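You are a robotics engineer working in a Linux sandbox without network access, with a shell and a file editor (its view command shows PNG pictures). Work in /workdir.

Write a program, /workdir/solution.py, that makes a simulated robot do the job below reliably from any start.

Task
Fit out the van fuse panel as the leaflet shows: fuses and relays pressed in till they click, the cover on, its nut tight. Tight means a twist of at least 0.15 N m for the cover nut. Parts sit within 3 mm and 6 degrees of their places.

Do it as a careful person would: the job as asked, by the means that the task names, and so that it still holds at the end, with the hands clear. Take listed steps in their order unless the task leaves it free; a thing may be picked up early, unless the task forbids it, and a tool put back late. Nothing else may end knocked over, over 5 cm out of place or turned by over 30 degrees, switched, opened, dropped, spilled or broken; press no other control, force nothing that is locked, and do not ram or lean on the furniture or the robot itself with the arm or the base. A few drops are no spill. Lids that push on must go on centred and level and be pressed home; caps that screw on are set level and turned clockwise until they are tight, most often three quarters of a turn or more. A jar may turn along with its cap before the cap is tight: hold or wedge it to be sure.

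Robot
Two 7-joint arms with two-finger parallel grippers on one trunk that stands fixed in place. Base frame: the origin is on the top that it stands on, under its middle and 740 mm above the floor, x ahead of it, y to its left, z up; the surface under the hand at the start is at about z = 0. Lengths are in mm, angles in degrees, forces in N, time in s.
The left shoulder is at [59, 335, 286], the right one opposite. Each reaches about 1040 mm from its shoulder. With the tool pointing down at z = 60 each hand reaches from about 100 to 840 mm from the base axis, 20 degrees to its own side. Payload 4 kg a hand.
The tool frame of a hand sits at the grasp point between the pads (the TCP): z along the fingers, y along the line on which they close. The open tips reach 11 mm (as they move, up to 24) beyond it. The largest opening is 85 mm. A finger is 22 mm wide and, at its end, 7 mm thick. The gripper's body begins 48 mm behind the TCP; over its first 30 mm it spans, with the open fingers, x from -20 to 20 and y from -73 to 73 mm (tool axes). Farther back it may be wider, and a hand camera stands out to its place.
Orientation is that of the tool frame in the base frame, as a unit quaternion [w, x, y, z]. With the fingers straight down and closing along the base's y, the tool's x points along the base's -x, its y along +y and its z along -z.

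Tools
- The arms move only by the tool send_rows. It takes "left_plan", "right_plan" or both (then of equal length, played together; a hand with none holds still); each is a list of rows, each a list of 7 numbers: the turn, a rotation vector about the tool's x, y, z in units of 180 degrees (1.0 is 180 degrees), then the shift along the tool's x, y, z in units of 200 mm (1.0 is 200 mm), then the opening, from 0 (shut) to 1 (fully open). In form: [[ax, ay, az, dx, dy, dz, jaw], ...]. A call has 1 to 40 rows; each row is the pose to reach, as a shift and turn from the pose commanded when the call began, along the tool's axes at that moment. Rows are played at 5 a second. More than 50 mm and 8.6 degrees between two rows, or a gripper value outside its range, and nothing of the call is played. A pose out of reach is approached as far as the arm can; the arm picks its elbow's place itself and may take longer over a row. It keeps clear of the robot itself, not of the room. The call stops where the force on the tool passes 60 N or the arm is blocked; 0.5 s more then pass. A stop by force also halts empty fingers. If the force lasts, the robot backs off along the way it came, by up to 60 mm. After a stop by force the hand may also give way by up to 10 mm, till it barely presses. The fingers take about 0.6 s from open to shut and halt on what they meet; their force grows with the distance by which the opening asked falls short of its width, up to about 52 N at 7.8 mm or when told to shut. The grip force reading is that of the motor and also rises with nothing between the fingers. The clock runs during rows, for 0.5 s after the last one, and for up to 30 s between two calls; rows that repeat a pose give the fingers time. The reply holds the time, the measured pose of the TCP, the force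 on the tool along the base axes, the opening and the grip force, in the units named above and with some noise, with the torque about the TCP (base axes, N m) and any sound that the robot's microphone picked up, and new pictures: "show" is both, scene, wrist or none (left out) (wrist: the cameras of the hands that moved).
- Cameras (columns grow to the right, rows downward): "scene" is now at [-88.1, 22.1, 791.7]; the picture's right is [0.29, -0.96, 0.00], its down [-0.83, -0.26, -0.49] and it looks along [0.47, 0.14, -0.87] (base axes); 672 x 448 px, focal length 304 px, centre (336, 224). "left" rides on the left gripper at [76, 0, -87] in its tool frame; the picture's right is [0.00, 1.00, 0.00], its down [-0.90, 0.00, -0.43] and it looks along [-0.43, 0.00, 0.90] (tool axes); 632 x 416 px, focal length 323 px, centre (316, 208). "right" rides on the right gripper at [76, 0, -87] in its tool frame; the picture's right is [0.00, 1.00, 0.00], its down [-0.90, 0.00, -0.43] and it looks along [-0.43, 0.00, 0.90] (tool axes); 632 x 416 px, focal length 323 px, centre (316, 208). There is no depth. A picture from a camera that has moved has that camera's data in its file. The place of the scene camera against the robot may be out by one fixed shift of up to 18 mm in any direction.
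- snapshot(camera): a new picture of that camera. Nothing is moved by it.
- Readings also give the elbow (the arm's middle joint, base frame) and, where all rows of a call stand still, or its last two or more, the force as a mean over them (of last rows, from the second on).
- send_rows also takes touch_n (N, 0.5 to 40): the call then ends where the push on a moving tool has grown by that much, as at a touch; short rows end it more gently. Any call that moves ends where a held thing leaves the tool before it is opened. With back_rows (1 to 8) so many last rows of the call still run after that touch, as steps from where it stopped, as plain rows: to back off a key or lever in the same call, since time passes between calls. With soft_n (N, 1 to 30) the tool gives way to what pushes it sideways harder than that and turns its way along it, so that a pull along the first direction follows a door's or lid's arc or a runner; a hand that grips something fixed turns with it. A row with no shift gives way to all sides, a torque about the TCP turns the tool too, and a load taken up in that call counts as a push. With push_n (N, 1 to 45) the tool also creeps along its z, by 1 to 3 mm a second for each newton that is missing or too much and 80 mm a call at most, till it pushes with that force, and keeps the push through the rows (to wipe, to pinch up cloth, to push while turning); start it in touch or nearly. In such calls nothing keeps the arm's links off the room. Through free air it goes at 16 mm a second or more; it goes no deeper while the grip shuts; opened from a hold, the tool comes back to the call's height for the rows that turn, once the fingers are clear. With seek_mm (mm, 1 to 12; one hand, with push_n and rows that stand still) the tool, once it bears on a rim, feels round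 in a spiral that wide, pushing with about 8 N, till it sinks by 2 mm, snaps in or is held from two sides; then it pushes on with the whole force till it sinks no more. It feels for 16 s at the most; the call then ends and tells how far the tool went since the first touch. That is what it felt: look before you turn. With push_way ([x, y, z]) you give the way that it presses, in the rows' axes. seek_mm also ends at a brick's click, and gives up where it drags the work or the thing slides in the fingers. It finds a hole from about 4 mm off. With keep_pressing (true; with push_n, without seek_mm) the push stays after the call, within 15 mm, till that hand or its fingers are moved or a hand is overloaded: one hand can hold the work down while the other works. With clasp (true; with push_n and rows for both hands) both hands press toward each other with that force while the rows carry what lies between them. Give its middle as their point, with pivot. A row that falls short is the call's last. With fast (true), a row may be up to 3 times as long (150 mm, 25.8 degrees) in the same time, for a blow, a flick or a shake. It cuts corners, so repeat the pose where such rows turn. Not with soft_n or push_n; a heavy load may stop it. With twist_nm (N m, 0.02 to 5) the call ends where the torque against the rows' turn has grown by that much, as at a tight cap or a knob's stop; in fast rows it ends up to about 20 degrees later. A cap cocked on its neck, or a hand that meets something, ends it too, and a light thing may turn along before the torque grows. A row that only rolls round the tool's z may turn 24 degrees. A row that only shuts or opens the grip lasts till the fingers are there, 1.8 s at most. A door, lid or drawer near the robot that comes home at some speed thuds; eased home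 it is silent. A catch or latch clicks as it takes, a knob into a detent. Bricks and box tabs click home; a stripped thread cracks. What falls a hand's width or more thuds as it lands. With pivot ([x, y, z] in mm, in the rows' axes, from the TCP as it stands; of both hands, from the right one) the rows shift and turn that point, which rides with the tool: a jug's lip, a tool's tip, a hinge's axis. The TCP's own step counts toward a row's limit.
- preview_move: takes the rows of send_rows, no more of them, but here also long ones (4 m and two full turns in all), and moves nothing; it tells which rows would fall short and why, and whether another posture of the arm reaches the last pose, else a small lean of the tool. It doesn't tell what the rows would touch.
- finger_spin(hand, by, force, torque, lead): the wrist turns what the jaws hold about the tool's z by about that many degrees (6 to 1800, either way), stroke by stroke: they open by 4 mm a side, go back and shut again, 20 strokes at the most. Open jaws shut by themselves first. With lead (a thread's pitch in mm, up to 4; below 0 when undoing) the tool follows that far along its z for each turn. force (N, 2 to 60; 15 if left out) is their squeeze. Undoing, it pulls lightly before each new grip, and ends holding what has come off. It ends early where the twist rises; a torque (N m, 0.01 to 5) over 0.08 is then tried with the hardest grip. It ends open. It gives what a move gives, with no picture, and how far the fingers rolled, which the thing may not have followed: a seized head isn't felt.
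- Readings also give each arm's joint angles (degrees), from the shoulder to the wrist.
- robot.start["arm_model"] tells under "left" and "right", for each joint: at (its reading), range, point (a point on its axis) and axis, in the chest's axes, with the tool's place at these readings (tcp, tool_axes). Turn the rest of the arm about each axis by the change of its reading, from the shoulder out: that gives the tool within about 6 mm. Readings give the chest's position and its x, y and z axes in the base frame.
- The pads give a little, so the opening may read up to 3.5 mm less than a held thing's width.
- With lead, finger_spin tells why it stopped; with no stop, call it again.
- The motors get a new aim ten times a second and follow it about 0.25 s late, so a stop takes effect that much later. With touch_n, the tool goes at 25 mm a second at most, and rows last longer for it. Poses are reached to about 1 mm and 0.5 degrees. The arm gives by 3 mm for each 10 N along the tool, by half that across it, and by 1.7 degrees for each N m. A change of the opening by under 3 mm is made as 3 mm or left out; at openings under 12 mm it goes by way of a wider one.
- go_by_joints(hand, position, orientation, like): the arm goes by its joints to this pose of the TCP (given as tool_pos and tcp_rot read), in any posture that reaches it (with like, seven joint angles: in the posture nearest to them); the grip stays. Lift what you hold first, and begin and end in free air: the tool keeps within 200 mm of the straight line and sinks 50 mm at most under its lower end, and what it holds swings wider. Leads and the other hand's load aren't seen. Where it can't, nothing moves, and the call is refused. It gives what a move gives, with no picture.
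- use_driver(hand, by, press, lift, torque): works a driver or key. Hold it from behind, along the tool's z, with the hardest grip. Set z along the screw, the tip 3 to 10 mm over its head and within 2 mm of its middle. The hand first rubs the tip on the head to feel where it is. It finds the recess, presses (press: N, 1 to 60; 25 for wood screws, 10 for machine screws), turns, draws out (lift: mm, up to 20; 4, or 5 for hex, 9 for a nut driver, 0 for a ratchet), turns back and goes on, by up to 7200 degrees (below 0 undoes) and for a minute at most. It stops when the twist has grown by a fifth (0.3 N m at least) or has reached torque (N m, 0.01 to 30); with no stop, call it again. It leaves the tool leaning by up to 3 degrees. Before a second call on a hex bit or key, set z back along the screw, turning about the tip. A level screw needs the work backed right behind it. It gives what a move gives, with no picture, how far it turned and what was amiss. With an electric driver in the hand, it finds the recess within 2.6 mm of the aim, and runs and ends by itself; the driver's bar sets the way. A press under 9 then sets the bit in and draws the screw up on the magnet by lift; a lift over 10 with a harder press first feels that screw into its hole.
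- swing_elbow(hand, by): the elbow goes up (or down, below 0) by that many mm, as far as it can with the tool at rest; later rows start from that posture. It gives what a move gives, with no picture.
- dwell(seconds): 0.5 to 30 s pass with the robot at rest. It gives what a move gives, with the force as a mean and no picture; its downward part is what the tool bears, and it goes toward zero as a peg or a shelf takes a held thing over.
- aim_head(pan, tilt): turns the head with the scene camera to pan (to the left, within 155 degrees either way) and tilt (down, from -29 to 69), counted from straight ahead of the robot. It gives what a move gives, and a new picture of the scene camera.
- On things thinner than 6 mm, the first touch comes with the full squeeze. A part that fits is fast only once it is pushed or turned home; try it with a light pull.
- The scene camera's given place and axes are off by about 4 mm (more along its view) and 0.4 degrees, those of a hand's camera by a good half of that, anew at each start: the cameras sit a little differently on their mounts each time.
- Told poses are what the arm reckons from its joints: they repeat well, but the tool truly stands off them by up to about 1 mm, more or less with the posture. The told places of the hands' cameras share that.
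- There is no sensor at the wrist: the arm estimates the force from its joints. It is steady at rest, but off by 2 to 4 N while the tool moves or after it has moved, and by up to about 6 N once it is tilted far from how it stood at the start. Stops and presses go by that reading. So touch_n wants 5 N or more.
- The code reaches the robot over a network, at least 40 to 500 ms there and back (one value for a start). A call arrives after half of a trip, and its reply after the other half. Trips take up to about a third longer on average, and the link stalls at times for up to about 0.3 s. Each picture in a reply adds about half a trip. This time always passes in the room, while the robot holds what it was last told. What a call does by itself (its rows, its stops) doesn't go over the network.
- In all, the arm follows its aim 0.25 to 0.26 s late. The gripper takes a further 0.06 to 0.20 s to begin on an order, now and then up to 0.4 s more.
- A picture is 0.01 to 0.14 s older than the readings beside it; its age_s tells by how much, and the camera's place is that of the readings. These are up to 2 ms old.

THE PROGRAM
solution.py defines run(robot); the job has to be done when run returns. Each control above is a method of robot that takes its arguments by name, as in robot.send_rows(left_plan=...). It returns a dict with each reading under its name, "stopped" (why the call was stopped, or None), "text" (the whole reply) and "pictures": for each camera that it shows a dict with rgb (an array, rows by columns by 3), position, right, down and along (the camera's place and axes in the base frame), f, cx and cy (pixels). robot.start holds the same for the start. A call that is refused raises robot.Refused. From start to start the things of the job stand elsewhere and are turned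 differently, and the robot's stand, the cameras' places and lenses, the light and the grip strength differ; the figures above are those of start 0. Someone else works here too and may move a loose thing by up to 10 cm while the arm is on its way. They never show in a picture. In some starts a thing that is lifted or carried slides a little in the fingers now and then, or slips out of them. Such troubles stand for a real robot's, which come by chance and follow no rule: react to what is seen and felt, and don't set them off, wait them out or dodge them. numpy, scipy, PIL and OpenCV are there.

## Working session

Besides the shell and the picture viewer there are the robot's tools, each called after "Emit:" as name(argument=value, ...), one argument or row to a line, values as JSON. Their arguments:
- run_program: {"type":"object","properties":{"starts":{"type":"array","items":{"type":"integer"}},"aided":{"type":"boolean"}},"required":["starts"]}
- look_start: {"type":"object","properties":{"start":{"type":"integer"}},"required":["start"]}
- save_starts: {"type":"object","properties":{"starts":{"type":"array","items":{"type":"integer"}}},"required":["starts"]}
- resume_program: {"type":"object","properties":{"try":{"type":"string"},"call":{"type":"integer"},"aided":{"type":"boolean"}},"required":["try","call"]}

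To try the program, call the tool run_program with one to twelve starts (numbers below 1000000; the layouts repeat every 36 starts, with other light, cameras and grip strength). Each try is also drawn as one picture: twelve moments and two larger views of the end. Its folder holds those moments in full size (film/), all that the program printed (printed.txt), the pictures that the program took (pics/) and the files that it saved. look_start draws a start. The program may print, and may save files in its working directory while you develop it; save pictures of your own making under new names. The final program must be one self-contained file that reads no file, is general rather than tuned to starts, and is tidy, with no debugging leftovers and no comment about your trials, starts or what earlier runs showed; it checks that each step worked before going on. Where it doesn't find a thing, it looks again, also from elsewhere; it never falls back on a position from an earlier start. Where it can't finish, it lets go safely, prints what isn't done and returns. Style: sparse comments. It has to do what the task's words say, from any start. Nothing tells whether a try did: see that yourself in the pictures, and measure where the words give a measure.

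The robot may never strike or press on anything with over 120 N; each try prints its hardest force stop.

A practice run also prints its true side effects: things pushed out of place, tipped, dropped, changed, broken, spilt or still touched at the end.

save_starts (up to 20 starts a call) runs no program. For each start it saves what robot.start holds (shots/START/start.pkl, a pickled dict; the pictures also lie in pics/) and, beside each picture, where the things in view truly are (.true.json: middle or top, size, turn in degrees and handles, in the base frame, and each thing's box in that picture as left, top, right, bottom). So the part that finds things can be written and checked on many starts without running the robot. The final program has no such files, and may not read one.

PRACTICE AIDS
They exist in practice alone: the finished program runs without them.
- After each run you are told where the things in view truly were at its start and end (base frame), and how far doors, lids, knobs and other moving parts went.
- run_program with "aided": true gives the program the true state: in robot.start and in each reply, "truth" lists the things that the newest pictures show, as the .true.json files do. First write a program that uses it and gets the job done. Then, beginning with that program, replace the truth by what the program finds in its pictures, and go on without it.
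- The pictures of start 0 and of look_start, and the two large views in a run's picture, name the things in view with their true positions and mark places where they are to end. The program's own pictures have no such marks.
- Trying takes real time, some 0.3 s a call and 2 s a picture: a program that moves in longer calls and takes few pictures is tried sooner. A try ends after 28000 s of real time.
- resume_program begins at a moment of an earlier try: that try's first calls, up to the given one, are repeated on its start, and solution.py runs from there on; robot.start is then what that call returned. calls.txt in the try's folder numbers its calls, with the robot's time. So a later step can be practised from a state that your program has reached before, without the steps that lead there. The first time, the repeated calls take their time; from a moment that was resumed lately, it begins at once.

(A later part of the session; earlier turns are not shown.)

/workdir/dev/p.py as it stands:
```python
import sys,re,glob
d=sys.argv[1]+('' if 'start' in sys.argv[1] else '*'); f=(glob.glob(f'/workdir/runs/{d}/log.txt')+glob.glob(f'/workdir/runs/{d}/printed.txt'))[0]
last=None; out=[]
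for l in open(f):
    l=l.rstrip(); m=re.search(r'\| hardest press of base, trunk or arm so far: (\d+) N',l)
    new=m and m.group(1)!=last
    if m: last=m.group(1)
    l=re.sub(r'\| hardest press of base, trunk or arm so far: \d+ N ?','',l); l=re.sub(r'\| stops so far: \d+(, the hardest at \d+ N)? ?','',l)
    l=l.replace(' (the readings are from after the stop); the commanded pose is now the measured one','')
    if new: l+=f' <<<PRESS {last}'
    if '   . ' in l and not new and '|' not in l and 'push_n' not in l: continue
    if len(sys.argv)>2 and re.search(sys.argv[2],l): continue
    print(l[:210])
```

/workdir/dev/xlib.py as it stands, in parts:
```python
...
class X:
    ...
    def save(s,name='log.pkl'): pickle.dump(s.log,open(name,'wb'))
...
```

```bash
cd /workdir/runs; sed -n 315,386p 045_start129/calls.txt | awk '{printf "%s:%s:%s  ", $1,$2,$4} END {print ""}'; ls 045_start129/pics | grep png | tail -22 | tr '\n' ' '
```

```text
315:757.6:send_rows  316:760.5:send_rows  317:762.2:send_rows  318:764.6:send_rows  319:766.9:go_by_joints  320:767.1:snapshot  321:768.1:send_rows  322:772.0:send_rows  323:775.5:send_rows  324:779.0:send_rows  325:782.5:send_rows  326:784.6:send_rows  327:788.1:send_rows  328:791.8:go_by_joints  329:792.0:snapshot  330:794.1:send_rows  331:796.8:send_rows  332:798.4:send_rows  333:800.7:send_rows  334:803.8:go_by_joints  335:804.0:snapshot  336:811.2:go_by_joints  337:811.4:snapshot  338:824.3:go_by_joints  339:824.4:snapshot  340:837.5:go_by_joints  341:837.7:snapshot  342:840.0:send_rows  343:842.6:send_rows  344:844.5:send_rows  345:847.0:send_rows  346:848.8:go_by_joints  347:850.2:go_by_joints  348:851.1:go_by_joints  349:851.3:snapshot  350:852.3:send_rows  351:856.2:send_rows  352:859.9:send_rows  353:861.6:send_rows  354:863.0:send_rows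  355:865.3:send_rows  356:869.3:go_by_joints  357:869.5:snapshot  358:873.2:send_rows  359:875.9:send_rows  360:877.7:send_rows  361:880.2:send_rows  362:882.4:go_by_joints  363:882.6:snapshot  364:883.7:send_rows  365:887.2:send_rows  366:890.1:send_rows  367:891.6:send_rows  368:893.2:send_rows  369:894.7:send_rows  370:896.6:send_rows  371:901.1:go_by_joints  372:904.9:go_by_joints  373:907.8:go_by_joints  374:910.3:go_by_joints  375:913.1:go_by_joints  376:913.3:snapshot  377:915.3:send_rows  378:917.5:send_rows  379:918.6:send_rows  380:927.5:finger_spin  381:933.5:send_rows  382:942.4:finger_spin  383:948.2:send_rows  384:957.0:finger_spin  385:963.1:send_rows  386:972.0:finger_spin  
252_right.png 264_right.png 270_right.png 280_left.png 293_left.png 301_left.png 318_right.png 330_right.png 339_right.png 349_right.png 356_right.png 361_left.png 367_left.png 377_left.png 383_left.png 385_left.png 388_left.png 390_left.png 398_left.png 407_left.png 413_left.png 426_right.png 
```

```bash
cd /workdir/runs/045_start129; sed -n 290,316p calls.txt | awk '{printf "%s:%s:%s  ", $1,$2,$4} END {print ""}'; ls pics | grep png | tr '\n' ' '; python3 - <<'EOF'
from PIL import Image, ImageDraw
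import glob
fs=sorted(glob.glob('pics/*.png'))[-13:-1]
W=Image.new('RGB',(632*3,416*4))
for i,f in enumerate(fs):
    im=Image.open(f).convert('RGB').resize((632,416)); ImageDraw.Draw(im).text((5,5),f,fill='yellow'); W.paste(im,(632*(i%3),416*(i//3)))
W.save('/workdir/view/a.png')
EOF
```

```text
290:694.4:go_by_joints  291:696.8:go_by_joints  292:698.0:go_by_joints  293:698.2:snapshot  294:699.2:send_rows  295:703.0:send_rows  296:705.9:send_rows  297:709.4:send_rows  298:712.9:send_rows  299:715.0:send_rows  300:718.3:send_rows  301:720.1:go_by_joints  302:722.4:go_by_joints  303:722.5:snapshot  304:724.5:send_rows  305:726.8:send_rows  306:728.5:send_rows  307:730.6:send_rows  308:736.1:go_by_joints  309:736.3:snapshot  310:744.4:go_by_joints  311:745.9:go_by_joints  312:748.0:go_by_joints  313:754.8:go_by_joints  314:755.0:snapshot  315:757.6:send_rows  316:760.5:send_rows  
000_left.png 000_right.png 000_scene.png 007_left.png 010_left.png 013_left.png 018_right.png 023_right.png 027_right.png 028_scene.png 035_left.png 038_left.png 046_left.png 059_right.png 082_left.png 092_left.png 106_right.png 119_right.png 126_right.png 139_left.png 151_left.png 160_left.png 161_scene.png 163_left.png 170_left.png 183_right.png 194_left.png 205_left.png 217_right.png 228_left.png 239_left.png 252_right.png 264_right.png 270_right.png 280_left.png 293_left.png 301_left.png 318_right.png 330_right.png 339_right.png 349_right.png 356_right.png 361_left.png 367_left.png 377_left.png 383_left.png 385_left.png 388_left.png 390_left.png 398_left.png 407_left.png 413_left.png 426_right.png 
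```

View /workdir/view/a.png

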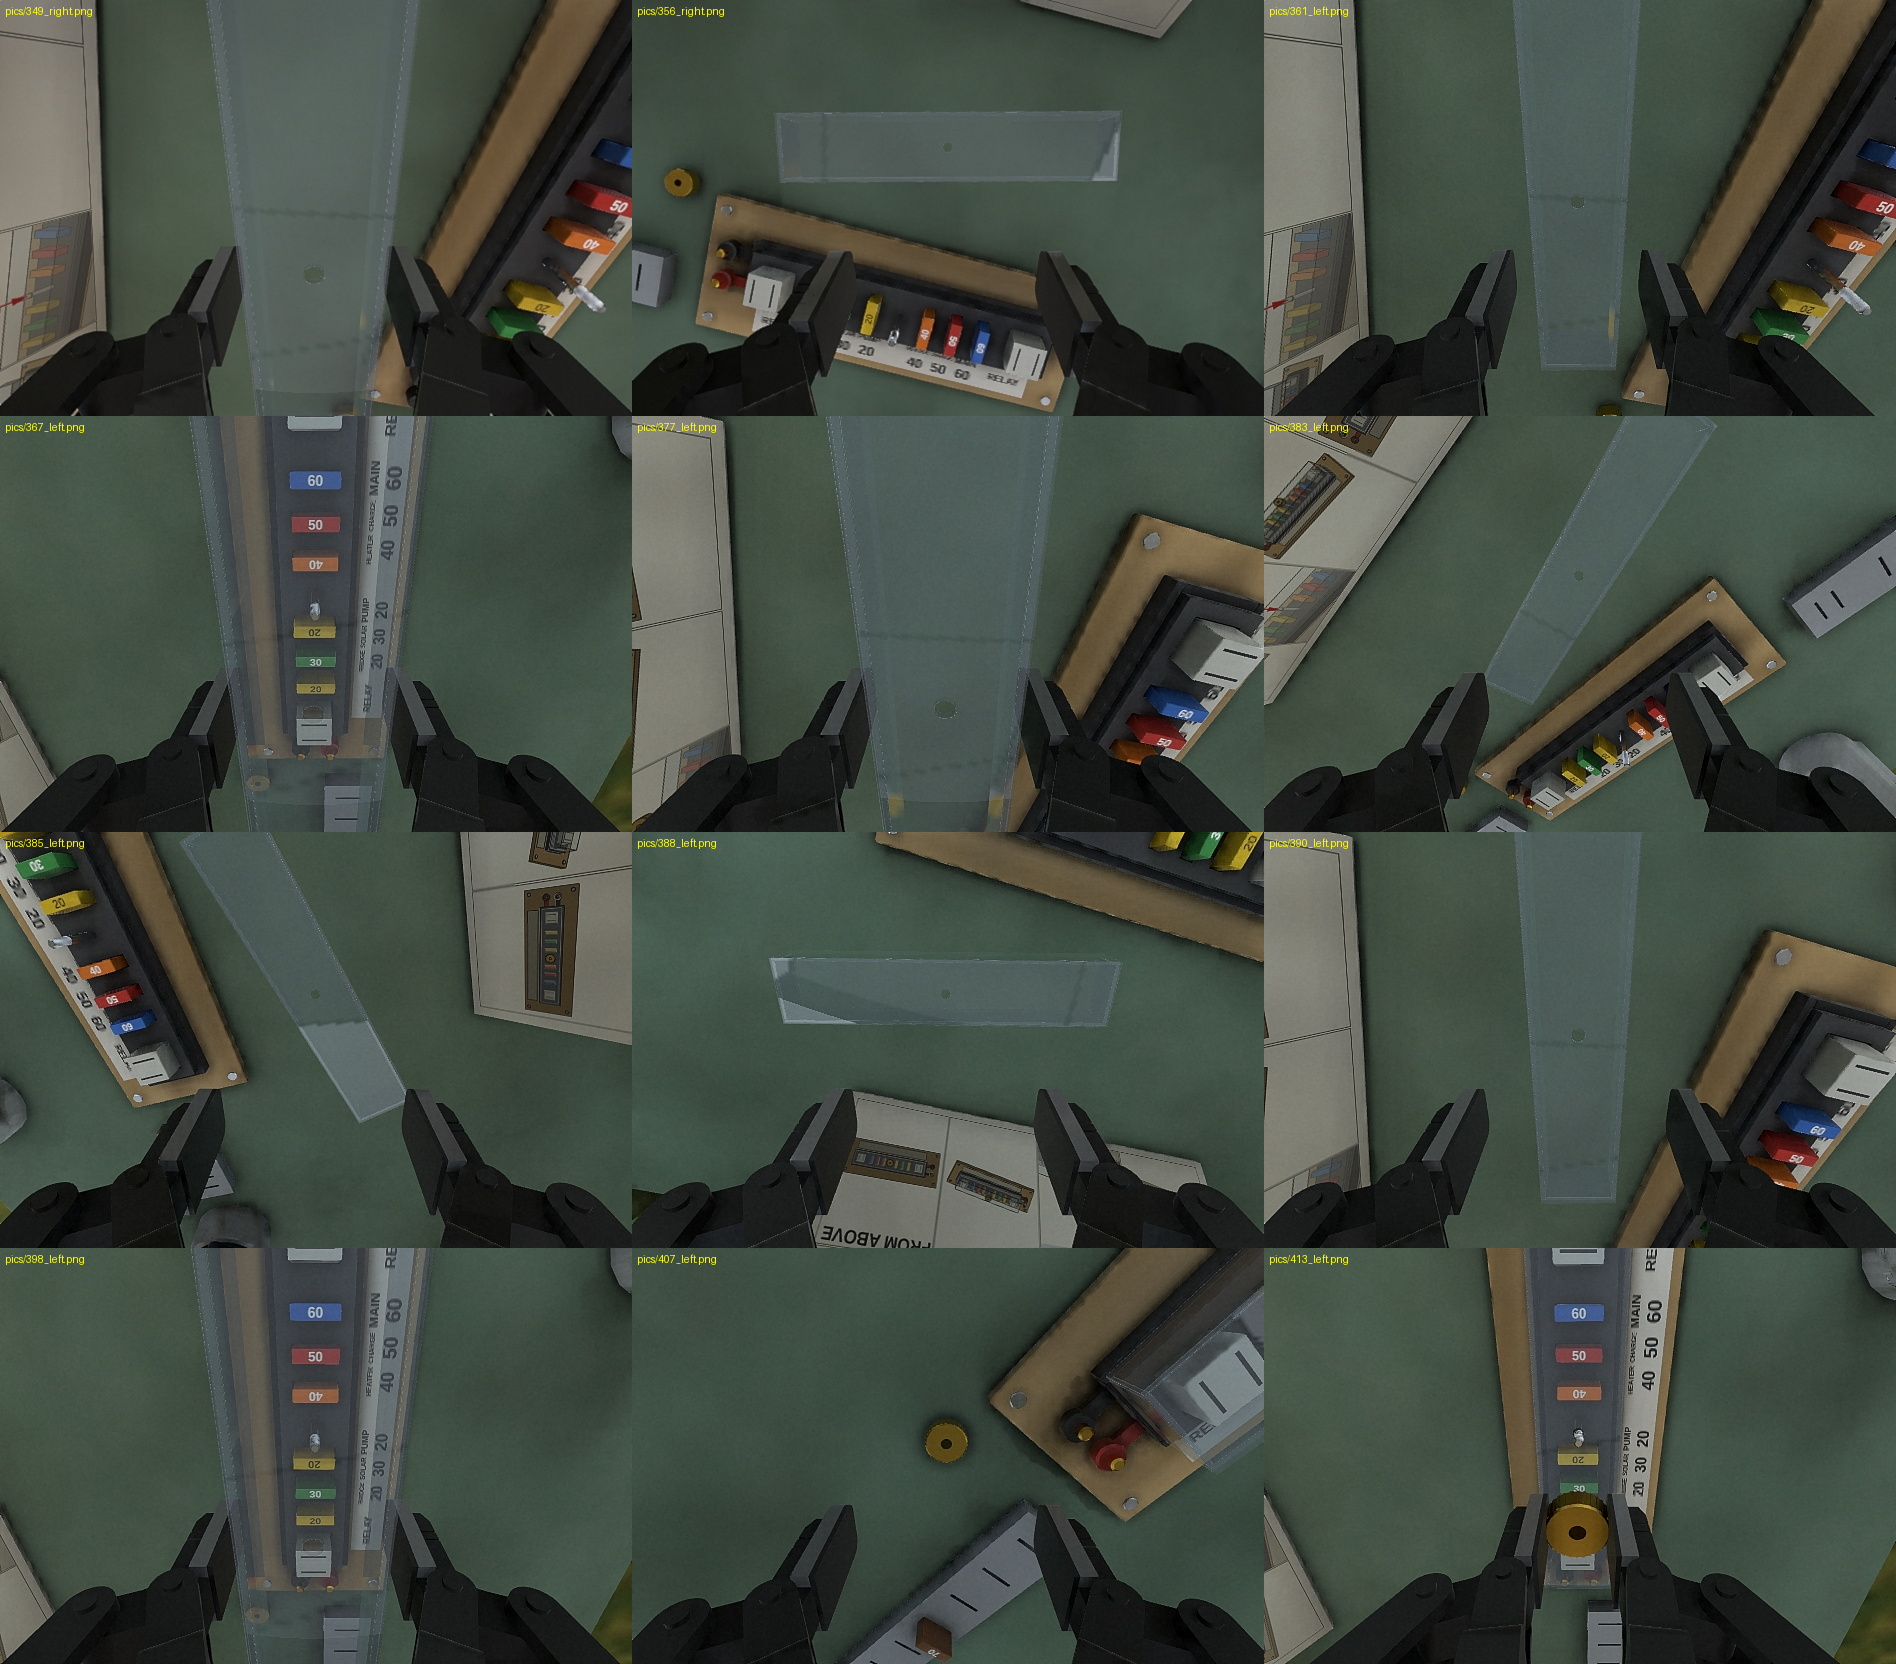

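Emit:
run_program(
  starts=[142,110,117,108,109,113],
)

```text
start 142: the program ran to its end; ended at 1184 s after 443 calls; force stops 0; side effects: none; picture: runs/046_start142/film.png
truly, at the start (base frame, mm): fuse cover middle [379.0, -185.0, 18.0], turned 103.0 degrees; yellow fuse middle [276.0, -45.0, 5.0], turned 36.0 degrees; green fuse middle [112.0, 152.0, 5.0], turned -112.0 degrees; yellow fuse middle [7.0, -95.0, 5.0], turned -59.0 degrees; orange fuse middle [16.0, 119.0, 5.0], turned 77.0 degrees; red fuse middle [330.0, 224.0, 5.0], turned 134.0 degrees; blue fuse middle [15.0, 199.0, 5.0], turned -84.0 degrees; plug-in relay middle [275.0, -269.0, 14.0], turned 76.0 degrees; plug-in relay middle [294.0, -376.0, 14.0], turned -89.0 degrees; cover nut middle [274.0, 44.0, 7.0], turned -32.0 degrees; leaflet middle [560.0, -179.0, 133.0], turned -88.0 degrees
truly, at the end (base frame, mm): fuse cover middle [195.0, -250.0, 44.0], turned 90.0 degrees; yellow fuse middle [195.0, -178.0, 34.0], turned -90.0 degrees; green fuse middle [195.0, -202.0, 34.0], turned 90.0 degrees; yellow fuse middle [195.0, -226.0, 34.0], turned -90.0 degrees; orange fuse middle [195.0, -274.0, 34.0], turned 90.0 degrees; red fuse middle [195.0, -298.0, 34.0], turned 90.0 degrees; blue fuse middle [195.0, -322.0, 34.0], turned 90.0 degrees; plug-in relay middle [196.0, -138.0, 37.0], turned -90.0 degrees; plug-in relay middle [195.0, -362.0, 37.0], turned 90.0 degrees; cover nut middle [195.0, -250.0, 69.0], turned -10.0 degrees; relay holder middle [160.0, -510.0, 8.0], turned -90.0 degrees
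the yellow fuse has slipped; trying again
something fell from the right hand; trying again
The panel is fitted out.

start 110: the program ran to its end; ended at 617 s after 167 calls; force stops 0; side effects: fp fuse2 is still touched; picture: runs/046_start110/film.png
truly, at the start (base frame, mm): fuse cover middle [201.0, -12.0, 18.0], turned -129.0 degrees; yellow fuse middle [721.0, 441.0, 5.0], turned -166.0 degrees; green fuse middle [653.0, 372.0, 5.0], turned 142.0 degrees; yellow fuse middle [515.0, 683.0, 5.0], turned 132.0 degrees; orange fuse middle [303.0, 409.0, 5.0], turned 174.0 degrees; red fuse middle [577.0, 358.0, 5.0], turned -2.0 degrees; blue fuse middle [652.0, 548.0, 5.0], turned -18.0 degrees; plug-in relay middle [65.0, 203.0, 14.0], turned 148.0 degrees; plug-in relay middle [159.0, 276.0, 14.0], turned -80.0 degrees; cover nut middle [477.0, 244.0, 7.0], turned -144.0 degrees; brown fuse middle [537.0, 523.0, 20.0], turned -135.0 degrees; fuse holder middle [537.0, 523.0, 8.0], turned -135.0 degrees; leaflet middle [679.0, 105.0, 133.0], turned -129.0 degrees; relay holder middle [106.0, 92.0, 8.0], turned -135.0 degrees
truly, at the end (base frame, mm): fuse cover middle [201.0, -12.0, 18.0], turned -129.0 degrees; yellow fuse middle [721.0, 441.0, 5.0], turned -166.0 degrees; green fuse middle [653.0, 372.0, 5.0], turned 142.0 degrees; yellow fuse middle [449.0, 452.0, 235.0], turned -90.0 degrees; orange fuse middle [303.0, 409.0, 5.0], turned 174.0 degrees; red fuse middle [577.0, 358.0, 5.0], turned -2.0 degrees; blue fuse middle [652.0, 548.0, 5.0], turned -18.0 degrees; plug-in relay middle [65.0, 203.0, 14.0], turned 148.0 degrees; plug-in relay middle [159.0, 276.0, 14.0], turned -80.0 degrees; cover nut middle [477.0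, 244.0, 7.0], turned -144.0 degrees; brown fuse middle [537.0, 523.0, 20.0], turned -135.0 degrees; fuse holder middle [537.0, 523.0, 8.0], turned -135.0 degrees; leaflet middle [679.0, 105.0, 133.0], turned -129.0 degrees
e yellow fuse didn't go home; trying again
the yellow fuse didn't go home; trying again
the yellow fuse didn't go home; trying again
there is no room to put the yellow fuse down; trying again
there is no room to put the yellow fuse down; trying again
there is no room to put the yellow fuse down; trying again
there is no room to put the yellow fuse down; trying again
there is no room to put the yellow fuse down; trying again
there is no room to put the yellow fuse down; trying again
there is no room to put the yellow fuse down; trying again
there is no room to put the yellow fuse down; trying again
there is no room to put the yellow fuse down; trying again
there is no room to put the yellow fuse down; trying again
there is no room to put the yellow fuse down; trying again
there is no room to put the yellow fuse down; trying again
there is no room to put the yellow fuse down; trying again
there is no room to put the yellow fuse down; trying again
there is no room to put the yellow fuse down; trying again
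there is no room to put the yellow fuse down; trying again
there is no room to put the yellow fuse down; trying again
there is no room to put the yellow fuse down; trying again
there is no room to put the yellow fuse down; trying again
there is no room to put the yellow fuse down; trying again
there is no room to put the yellow fuse down; trying again
there is no room to put the yellow fuse down; trying again
there is no room to put the yellow fuse down; trying again
there is no room to put the yellow fuse down; trying again
there is no room to put the yellow fuse down; trying again
there is no room to put the yellow fuse down; trying again
there is no room to put the yellow fuse down; trying again
there is no room to put the yellow fuse down; trying again
there is no room to put the yellow fuse down; trying again
there is no room to put the yellow fuse down; trying again
there is no room to put the yellow fuse down; trying again
there is no room to put the yellow fuse down; trying again
there is no room to put the yellow fuse down; trying again
the yellow fuse couldn't be fitted
there is no room to put the yellow fuse down
there is no room to put the yellow fuse down
there is no room to put the yellow fuse down
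there is no room to put the yellow fuse down
Not done: yellow fuse at -72 mm, green fuse at -48 mm, yellow fuse at -24 mm, orange fuse at 24 mm, red fuse at 48 mm, blue fuse at 72 mm, relay at -112 mm, relay at 112 mm, cover, nut, tightening the nut

start 117: the program ran to its end; ended at 1087 s after 375 calls; force stops 0; side effects: none; picture: runs/046_start117/film.png
truly, at the start (base frame, mm): fuse cover middle [342.0, 3.0, 18.0], turned 50.0 degrees; yellow fuse middle [554.0, 669.0, 5.0], turned 87.0 degrees; green fuse middle [639.0, 377.0, 5.0], turned 170.0 degrees; yellow fuse middle [343.0, 164.0, 5.0], turned 159.0 degrees; orange fuse middle [523.0, 292.0, 5.0], turned -121.0 degrees; red fuse middle [256.0, 424.0, 5.0], turned 131.0 degrees; blue fuse middle [420.0, 442.0, 5.0], turned -37.0 degrees; plug-in relay middle [249.0, 43.0, 14.0], turned 39.0 degrees; plug-in relay middle [160.0, 3.0, 14.0], turned -55.0 degrees; cover nut middle [469.0, 157.0, 7.0], turned 171.0 degrees; brown fuse middle [537.0, 523.0, 20.0], turned -135.0 degrees; fuse holder middle [537.0, 523.0, 8.0], turned -135.0 degrees; leaflet middle [564.0, -1.0, 133.0], turned -133.0 degrees; relay holder middle [106.0, 92.0, 8.0], turned -135.0 degrees
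truly, at the end (base frame, mm): fuse cover middle [315.0, 251.0, 44.0], turned 45.0 degrees; yellow fuse middle [365.0, 302.0, 34.0], turned 45.0 degrees; green fuse middle [348.0, 285.0, 34.0], turned 45.0 degrees; yellow fuse middle [331.0, 268.0, 34.0], turned 45.0 degrees; orange fuse middle [297.0, 234.0, 34.0], turned 45.0 degrees; red fuse middle [280.0, 217.0, 34.0], turned 45.0 degrees; blue fuse middle [263.0, 200.0, 34.0], turned 45.0 degrees; plug-in relay middle [395.0, 330.0, 37.0], turned -135.0 degrees; plug-in relay middle [235.0, 173.0, 37.0], turned -135.0 degrees; cover nut middle [315.0, 251.0, 69.0], turned 148.0 degrees; brown fuse middle [537.0, 523.0, 20.0], turned -135.0 degrees; fuse holder middle [537.0, 523.0, 8.0], turned -135.0 degrees
the right arm took another posture; trying again
The panel is fitted out.

start 108: the program ran to its end; ended at 1326 s after 433 calls; force stops 0; side effects: none; picture: runs/046_start108/film.png
truly, at the start (base frame, mm): fuse cover middle [272.0, 27.0, 18.0], turned 23.0 degrees; yellow fuse middle [366.0, 484.0, 5.0], turned -174.0 degrees; green fuse middle [619.0, 725.0, 5.0], turned 1.0 degrees; yellow fuse middle [322.0, 428.0, 5.0], turned -40.0 degrees; orange fuse middle [662.0, 531.0, 5.0], turned -143.0 degrees; red fuse middle [459.0, 554.0, 5.0], turned -91.0 degrees; blue fuse middle [696.0, 457.0, 5.0], turned 5.0 degrees; plug-in relay middle [418.0, 152.0, 14.0], turned -33.0 degrees; plug-in relay middle [18.0, 193.0, 14.0], turned -52.0 degrees; cover nut middle [435.0, 644.0, 7.0], turned -64.0 degrees; leaflet middle [556.0, -14.0, 133.0], turned -146.0 degrees; brown fuse middle [537.0, 523.0, 20.0], turned -135.0 degrees; fuse holder middle [537.0,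 523.0, 8.0], turned -135.0 degrees; relay holder middle [106.0, 92.0, 8.0], turned -135.0 degrees
truly, at the end (base frame, mm): fuse cover middle [315.0, 252.0, 44.0], turned 45.0 degrees; yellow fuse middle [365.0, 302.0, 34.0], turned 45.0 degrees; green fuse middle [348.0, 285.0, 34.0], turned 45.0 degrees; yellow fuse middle [331.0, 268.0, 34.0], turned 45.0 degrees; orange fuse middle [297.0, 234.0, 34.0], turned 45.0 degrees; red fuse middle [280.0, 217.0, 34.0], turned -135.0 degrees; blue fuse middle [263.0, 200.0, 34.0], turned 45.0 degrees; plug-in relay middle [235.0, 173.0, 37.0], turned 45.0 degrees; plug-in relay middle [394.0, 330.0, 37.0], turned -135.0 degrees; cover nut middle [315.0, 251.0, 69.0], turned -138.0 degrees; brown fuse middle [537.0, 523.0, 20.0], turned -135.0 degrees; fuse holder middle [537.0, 523.0, 8.0], turned -135.0 degrees
something fell from the left hand; trying again
something fell from the right hand; trying again
the relay didn't go home; trying again
The panel is fitted out.

start 109: the program ran to its end; ended at 1171 s after 444 calls; force stops 0; side effects: none; picture: runs/046_start109/film.png
truly, at the start (base frame, mm): fuse cover middle [329.0, -279.0, 18.0], turned -91.0 degrees; yellow fuse middle [327.0, -82.0, 5.0], turned -147.0 degrees; green fuse middle [316.0, 183.0, 5.0], turned 134.0 degrees; orange fuse middle [294.0, 277.0, 5.0], turned 33.0 degrees; red fuse middle [348.0, -1.0, 5.0], turned 127.0 degrees; blue fuse middle [237.0, 192.0, 5.0], turned 70.0 degrees; plug-in relay middle [265.0, -191.0, 18.0], turned 1.0 degrees; plug-in relay middle [250.0, -368.0, 14.0], turned 32.0 degrees; cover nut middle [75.0, 254.0, 7.0], turned -40.0 degrees; leaflet middle [536.0, -124.0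, 133.0], turned -99.0 degrees; brown fuse middle [160.0, 200.0, 20.0], turned -90.0 degrees; fuse holder middle [160.0, 200.0, 8.0], turned -90.0 degrees
truly, at the end (base frame, mm): fuse cover middle [195.0, -151.0, 44.0], turned -90.0 degrees; yellow fuse middle [195.0, -78.0, 34.0], turned -90.0 degrees; green fuse middle [195.0, -102.0, 34.0], turned 90.0 degrees; yellow fuse middle [195.0, -126.0, 34.0], turned 90.0 degrees; orange fuse middle [195.0, -174.0, 34.0], turned 90.0 degrees; red fuse middle [195.0, -198.0, 34.0], turned 90.0 degrees; blue fuse middle [195.0, -222.0, 34.0], turned 90.0 degrees; plug-in relay middle [196.0, -38.0, 37.0], turned -90.0 degrees; plug-in relay middle [194.0, -262.0, 37.0], turned -90.0 degrees; cover nut middle [195.0, -150.0, 69.0], turned 18.0 degrees; leaflet middle [536.0, -124.0, 133.0], turned -99.0 degrees; brown fuse middle [160.0, 200.0, 20.0], turned -90.0 degrees; relay holder middle [160.0, -410.0, 8.0], turned -90.0 degrees; fuse holder middle [160.0, 200.0, 8.0], turned -90.0 degrees
The panel is fitted out.

start 113: the program ran to its end; ended at 951 s after 389 calls; force stops 0; side effects: none; picture: runs/046_start113/film.png
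truly, at the start (base frame, mm): fuse cover middle [298.0, -140.0, 18.0], turned 15.0 degrees; yellow fuse middle [832.0, 162.0, 5.0], turned 116.0 degrees; green fuse middle [761.0, -40.0, 5.0], turned -18.0 degrees; yellow fuse middle [567.0, 195.0, 5.0], turned -165.0 degrees; orange fuse middle [390.0, 286.0, 5.0], turned 162.0 degrees; red fuse middle [256.0, 198.0, 5.0], turned -33.0 degrees; blue fuse middle [547.0, -34.0, 5.0], turned -20.0 degrees; plug-in relay middle [76.0, -115.0, 14.0], turned 96.0 degrees; plug-in relay middle [2.0, 235.0, 14.0], turned 96.0 degrees; cover nut middle [613.0, -75.0, 7.0], turned 89.0 degrees; leaflet middle [412.0, -344.0, 133.0], turned 180.0 degrees; brown fuse middle [650.0, 90.0, 20.0], turned -180.0 degrees; fuse holder middle [650.0, 90.0, 8.0], turned -180.0 degrees
truly, at the end (base frame, mm): fuse cover middle [301.0, 55.0, 44.0], turned 0.0 degrees; yellow fuse middle [324.0, 55.0, 34.0], turned -180.0 degrees; green fuse middle [348.0, 54.0, 34.0], turned 180.0 degrees; yellow fuse middle [372.0, 55.0, 34.0], turned 0.0 degrees; orange fuse middle [276.0, 56.0, 34.0], turned -180.0 degrees; red fuse middle [252.0, 55.0, 34.0], turned 0.0 degrees; blue fuse middle [228.0, 55.0, 34.0], turned -180.0 degrees; plug-in relay middle [412.0, 56.0, 37.0], turned -180.0 degrees; plug-in relay middle [188.0, 54.0, 37.0], turned 0.0 degrees; cover nut middle [300.0, 55.0, 69.0], turned 21.0 degrees; brown fuse middle [650.0, 90.0, 20.0], turned -180.0 degrees; fuse holder middle [650.0, 90.0, 8.0], turned -180.0 degrees; relay holder middle [40.0, 90.0, 8.0], turned -180.0 degrees
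no way for the right arm; trying again
The panel is fitted out.
```

View /workdir/runs/046_start110/film.png

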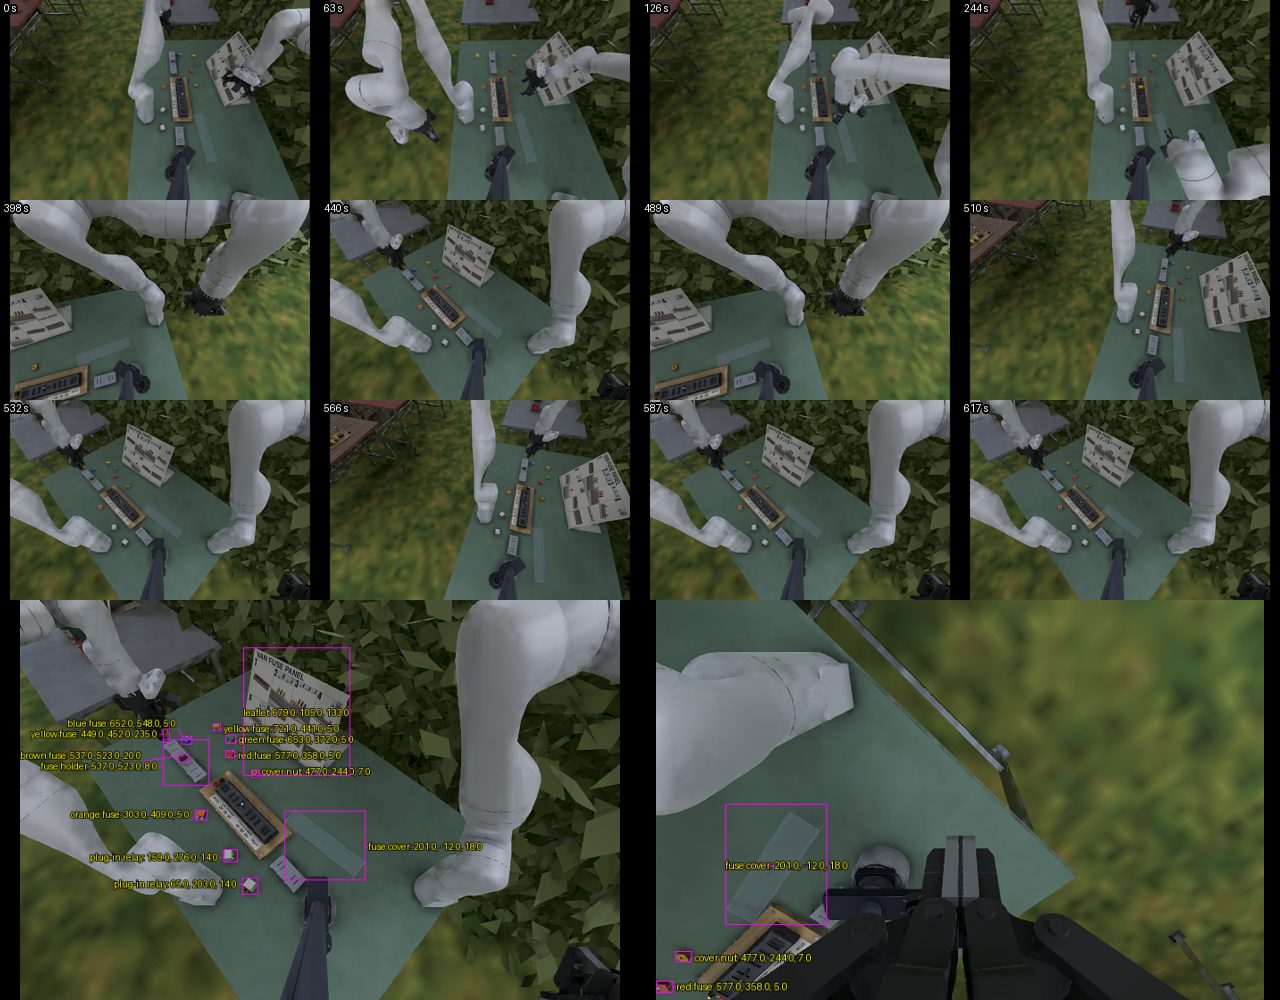

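```bash
cd /workdir/runs/046_start110; uniq -c printed.txt | head; awk '{printf "%s:%s:%s  ", $1,$2,$4} END {print ""}' calls.txt | cut -c1-2600; ls pics | grep png | tr '\n' ' '
```

```text
      1 the yellow fuse doesn't click; trying again
      3 the yellow fuse didn't go home; trying again
     33 there is no room to put the yellow fuse down; trying again
      1 the yellow fuse couldn't be fitted
      4 there is no room to put the yellow fuse down
      1 Not done: yellow fuse at -72 mm, green fuse at -48 mm, yellow fuse at -24 mm, orange fuse at 24 mm, red fuse at 48 mm, blue fuse at 72 mm, relay at -112 mm, relay at 112 mm, cover, nut, tightening the nut
1:6.0:go_by_joints  2:9.2:go_by_joints  3:14.1:go_by_joints  4:17.8:go_by_joints  5:18.2:snapshot  6:28.6:go_by_joints  7:29.0:snapshot  8:32.5:go_by_joints  9:32.9:snapshot  10:37.2:go_by_joints  11:40.0:go_by_joints  12:43.7:go_by_joints  13:46.6:go_by_joints  14:50.0:go_by_joints  15:54.2:go_by_joints  16:57.6:go_by_joints  17:60.8:go_by_joints  18:63.4:go_by_joints  19:63.9:snapshot  20:74.7:go_by_joints  21:75.2:snapshot  22:79.3:go_by_joints  23:83.3:go_by_joints  24:83.8:snapshot  25:84.4:snapshot  26:100.3:go_by_joints  27:100.7:snapshot  28:106.0:go_by_joints  29:109.0:go_by_joints  30:113.1:go_by_joints  31:119.0:go_by_joints  32:119.5:snapshot  33:122.9:send_rows  34:125.9:send_rows  35:128.0:send_rows  36:130.7:send_rows  37:135.2:go_by_joints  38:137.7:go_by_joints  39:141.5:go_by_joints  40:141.9:snapshot  41:145.7:go_by_joints  42:150.0:go_by_joints  43:152.4:send_rows  44:154.5:send_rows  45:156.6:send_rows  46:158.6:send_rows  47:160.9:send_rows  48:166.1:go_by_joints  49:175.5:go_by_joints  50:176.1:snapshot  51:177.6:send_rows  52:181.2:send_rows  53:183.6:send_rows  54:186.1:send_rows  55:197.3:send_rows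  56:200.0:send_rows  57:204.6:send_rows  58:206.9:send_rows  59:208.9:send_rows  60:210.7:send_rows  61:212.8:send_rows  62:215.7:send_rows  63:218.3:send_rows  64:224.8:go_by_joints  65:225.2:snapshot  66:234.3:go_by_joints  67:234.8:snapshot  68:244.4:go_by_joints  69:249.3:go_by_joints  70:252.4:go_by_joints  71:256.4:go_by_joints  72:256.8:snapshot  73:261.0:go_by_joints  74:261.4:snapshot  75:272.9:go_by_joints  76:273.3:snapshot  77:280.6:send_rows  78:283.7:send_rows  79:285.9:send_rows  80:288.9:send_rows  81:290.1:go_by_joints  82:290.6:snapshot  83:292.0:send_rows  84:295.5:send_rows  85:297.6:send_rows  86:300.1:send_rows  87:317.2:send_rows  88:319.6:send_rows  89:322.5:send_rows  90:325.6:go_by_joints  91:326.0:snapshot  92:327.5:send_rows  93:331.1:send_rows  94:333.0:send_rows  95:335.5:send_rows  96:352.7:send_rows  97:355.1:send_rows  98:358.2:send_rows  99:361.3:go_by_joints  100:361.8:snapshot  101:363.3:send_rows  102:366.8:send_rows  103:368.9:send_rows  104:371.5:send_rows  105:388.7:send_rows  106:391.8:send_rows  107:394.1:go_by_joints  108:395.3:go_by_joints  109:397.9:aim_head  110:401.0:aim_head  111:403.4:aim_head  112:412.5:go_by_joints  113:413.9:go_by_joints  114:416.0:aim_head  115:419.0:aim_head  116:421.4:aim_head  117:430.8:go_by_joints  118:432.0:go_by_joints  119:434.2:aim_head  120:437.3:aim_head  121:439.6:aim_head  122:449.2:go_by_joints  123:450.4:go_by_joints  124:452.6:aim_head  125:455.7:aim
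000_left.png 000_right.png 000_scene.png 007_left.png 010_left.png 012_left.png 027_right.png 030_right.png 034_right.png 035_scene.png 038_right.png 046_left.png 056_left.png 070_right.png 089_right.png 091_right.png 097_left.png 100_left.png 102_left.png 109_left.png 120_left.png 131_left.png 141_scene.png 142_scene.png 143_scene.png 146_scene.png 147_scene.png 148_scene.png 151_scene.png 152_scene.png 153_scene.png 156_scene.png 157_scene.png 158_scene.png 161_scene.png 162_scene.png 163_scene.png 166_scene.png 167_scene.png 168_scene.png 171_scene.png 172_scene.png 173_scene.png 176_scene.png 177_scene.png 178_scene.png 181_scene.png 182_scene.png 183_scene.png 186_scene.png 187_scene.png 188_scene.png 191_scene.png 192_scene.png 193_scene.png 196_scene.png 197_scene.png 198_scene.png 
```

```bash
cd /workdir/runs/046_start110; cat > /workdir/dev/sheet.py <<'EOF'
import sys
from PIL import Image, ImageDraw
run=sys.argv[1]; fs=sys.argv[2:]
n=3 if len(fs)>4 else 2
W=Image.new('RGB',(632*n,416*((len(fs)+n-1)//n)))
for i,f in enumerate(fs):
    im=Image.open(f'/workdir/runs/{run}/pics/{f}.png').convert('RGB').resize((632,416)); ImageDraw.Draw(im).text((5,5),f,fill='yellow'); W.paste(im,(632*(i%n),416*(i//n)))
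W.save('/workdir/view/a.png')
EOF
python3 /workdir/dev/sheet.py 046_start110 046_left 056_left 070_right 089_right 091_right 097_left 100_left 102_left 109_left 120_left 131_left 034_right
```

```text
(no output)
```

View /workdir/view/a.png

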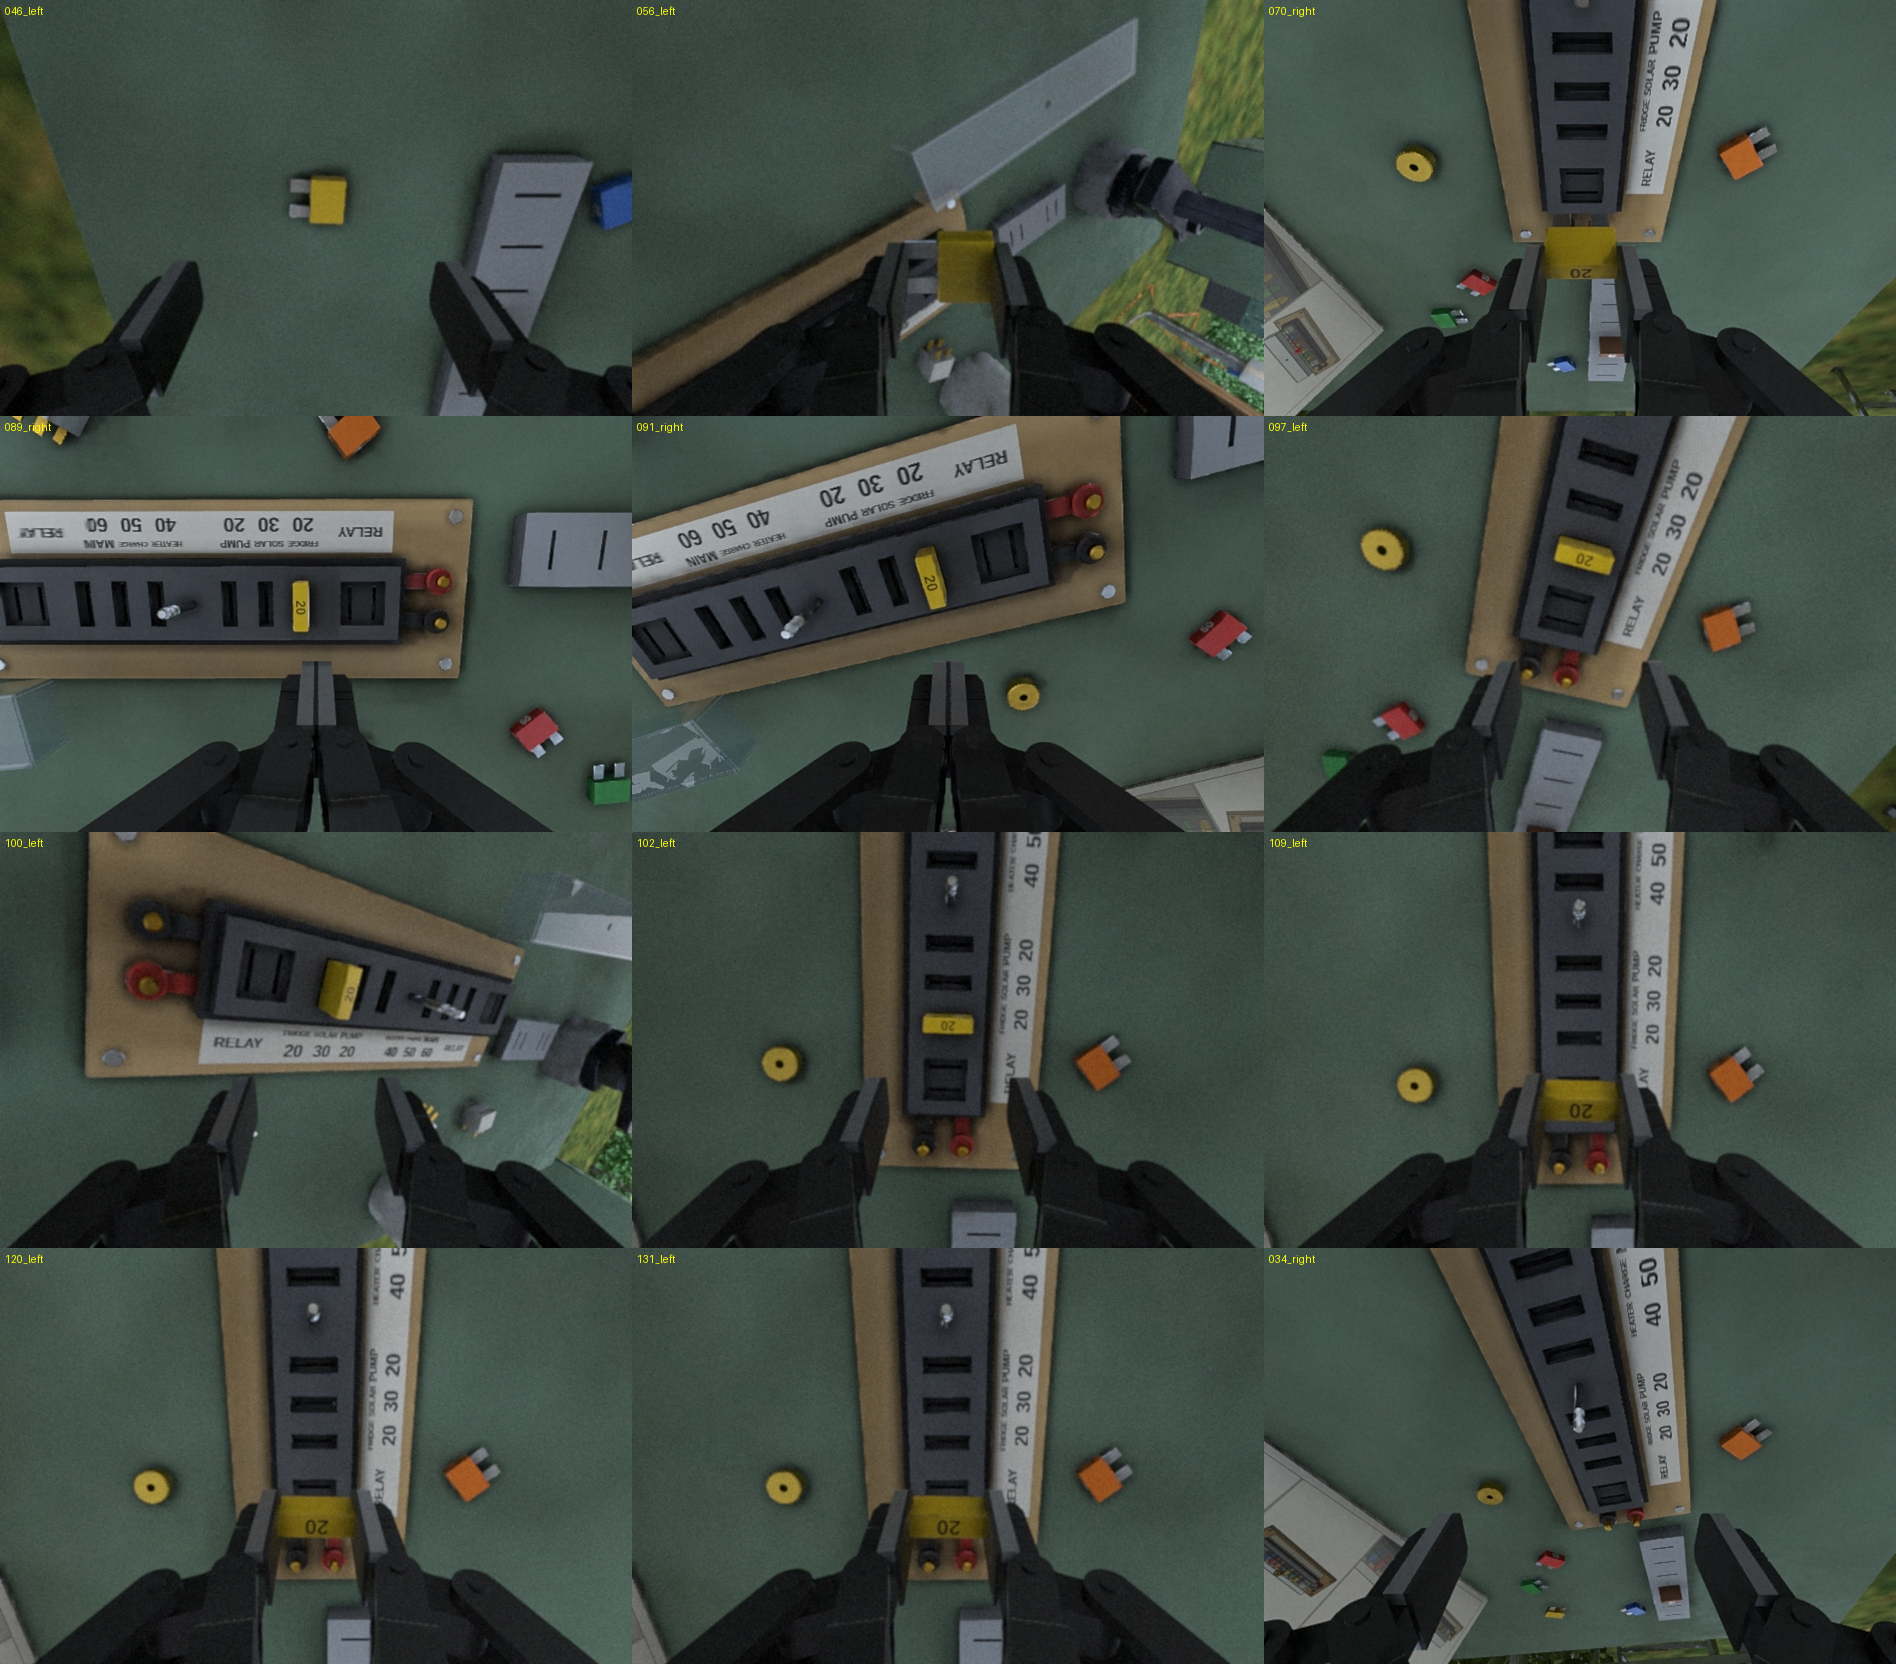

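```bash
cd /workdir/dev; cp /workdir/solution.py /workdir/dev/final_v1.py; cat mkx.sh; cat q.sh; ls exp; ./mkx.sh; wc -l /workdir/solution.py
```

```text
#!/bin/bash
# mkx.sh body... -> debug build with these bodies
cd /workdir/dev/exp; (cat d1_nomain.py; for b in "$@"; do cat ${b}_body.py; done; sed -n '/^_run=run/,$p' d1.py) > x.py; ../mk.sh x; python3 -m py_compile /workdir/solution.py
#!/bin/bash
# q.sh run [width] : terse log
python3 /workdir/dev/p.py $1 'park|panel_in|width|look_at|fix|finger_spin|hand_over|insert (l|r)|done|LOSE|something fell;|studied False|\]        [a-z ]+\[[^]]*\] up \[[^]]*\] sharp [0-9.]+ fit [0-9.]+ (d|no)|push_n|touch$|gauge [a-z]+ w' | awk '/FIT/{f=1} f' | sed -E 's/ +/ /g; s/ sharp [0-9.]+//; s/; trying again//' | cut -c1-${2:-130} | uniq -c | sed -E 's/^ +1 //'
common.py
d1.py
d1_nomain.py
d2.py
d3_body.py
d4_body.py
d5_body.py
d6_body.py
e1.py
e10.py
e10_body.py
e2.py
e3.py
e4.py
e5.py
e6.py
e7.py
e8.py
e9.py
e9_body.py
spin.py
x.py
2283 /workdir/solution.py
```

Emit:
run_program(
  starts=[110],
  aided=true,
)

```text
start 110: the program ran to its end; ended at 1116 s after 365 calls; force stops 0; side effects: none; picture: runs/047_start110/film.png
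truly, at the start (base frame, mm): fuse cover middle [201.0, -12.0, 18.0], turned -129.0 degrees; yellow fuse middle [721.0, 441.0, 5.0], turned -166.0 degrees; green fuse middle [653.0, 372.0, 5.0], turned 142.0 degrees; yellow fuse middle [515.0, 683.0, 5.0], turned 132.0 degrees; orange fuse middle [303.0, 409.0, 5.0], turned 174.0 degrees; red fuse middle [577.0, 358.0, 5.0], turned -2.0 degrees; blue fuse middle [652.0, 548.0, 5.0], turned -18.0 degrees; plug-in relay middle [65.0, 203.0, 14.0], turned 148.0 degrees; plug-in relay middle [159.0, 276.0, 14.0], turned -80.0 degrees; cover nut middle [477.0, 244.0, 7.0], turned -144.0 degrees; brown fuse middle [537.0, 523.0, 20.0], turned -135.0 degrees; fuse holder middle [537.0, 523.0, 8.0], turned -135.0 degrees; leaflet middle [679.0, 105.0, 133.0], turned -129.0 degrees; relay holder middle [106.0, 92.0, 8.0], turned -135.0 degrees
truly, at the end (base frame, mm): fuse cover middle [314.0, 251.0, 44.0], turned -135.0 degrees; yellow fuse middle [332.0, 268.0, 34.0], turned 45.0 degrees; green fuse middle [348.0, 285.0, 34.0], turned -135.0 degrees; yellow fuse middle [365.0, 302.0, 34.0], turned 45.0 degrees; orange fuse middle [297.0, 234.0, 34.0], turned 45.0 degrees; red fuse middle [280.0, 217.0, 34.0], turned -135.0 degrees; blue fuse middle [263.0, 200.0, 34.0], turned 45.0 degrees; plug-in relay middle [394.0, 330.0, 37.0], turned -135.0 degrees; plug-in relay middle [236.0, 171.0, 37.0], turned 45.0 degrees; cover nut middle [315.0, 251.0, 69.0], turned -160.0 degrees; brown fuse middle [537.0, 523.0, 20.0], turned -135.0 degrees; fuse holder middle [537.0, 523.0, 8.0], turned -135.0 degrees; leaflet middle [679.0, 105.0, 133.0], turned -129.0 degrees
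0 retries; The panel is fitted out.
```

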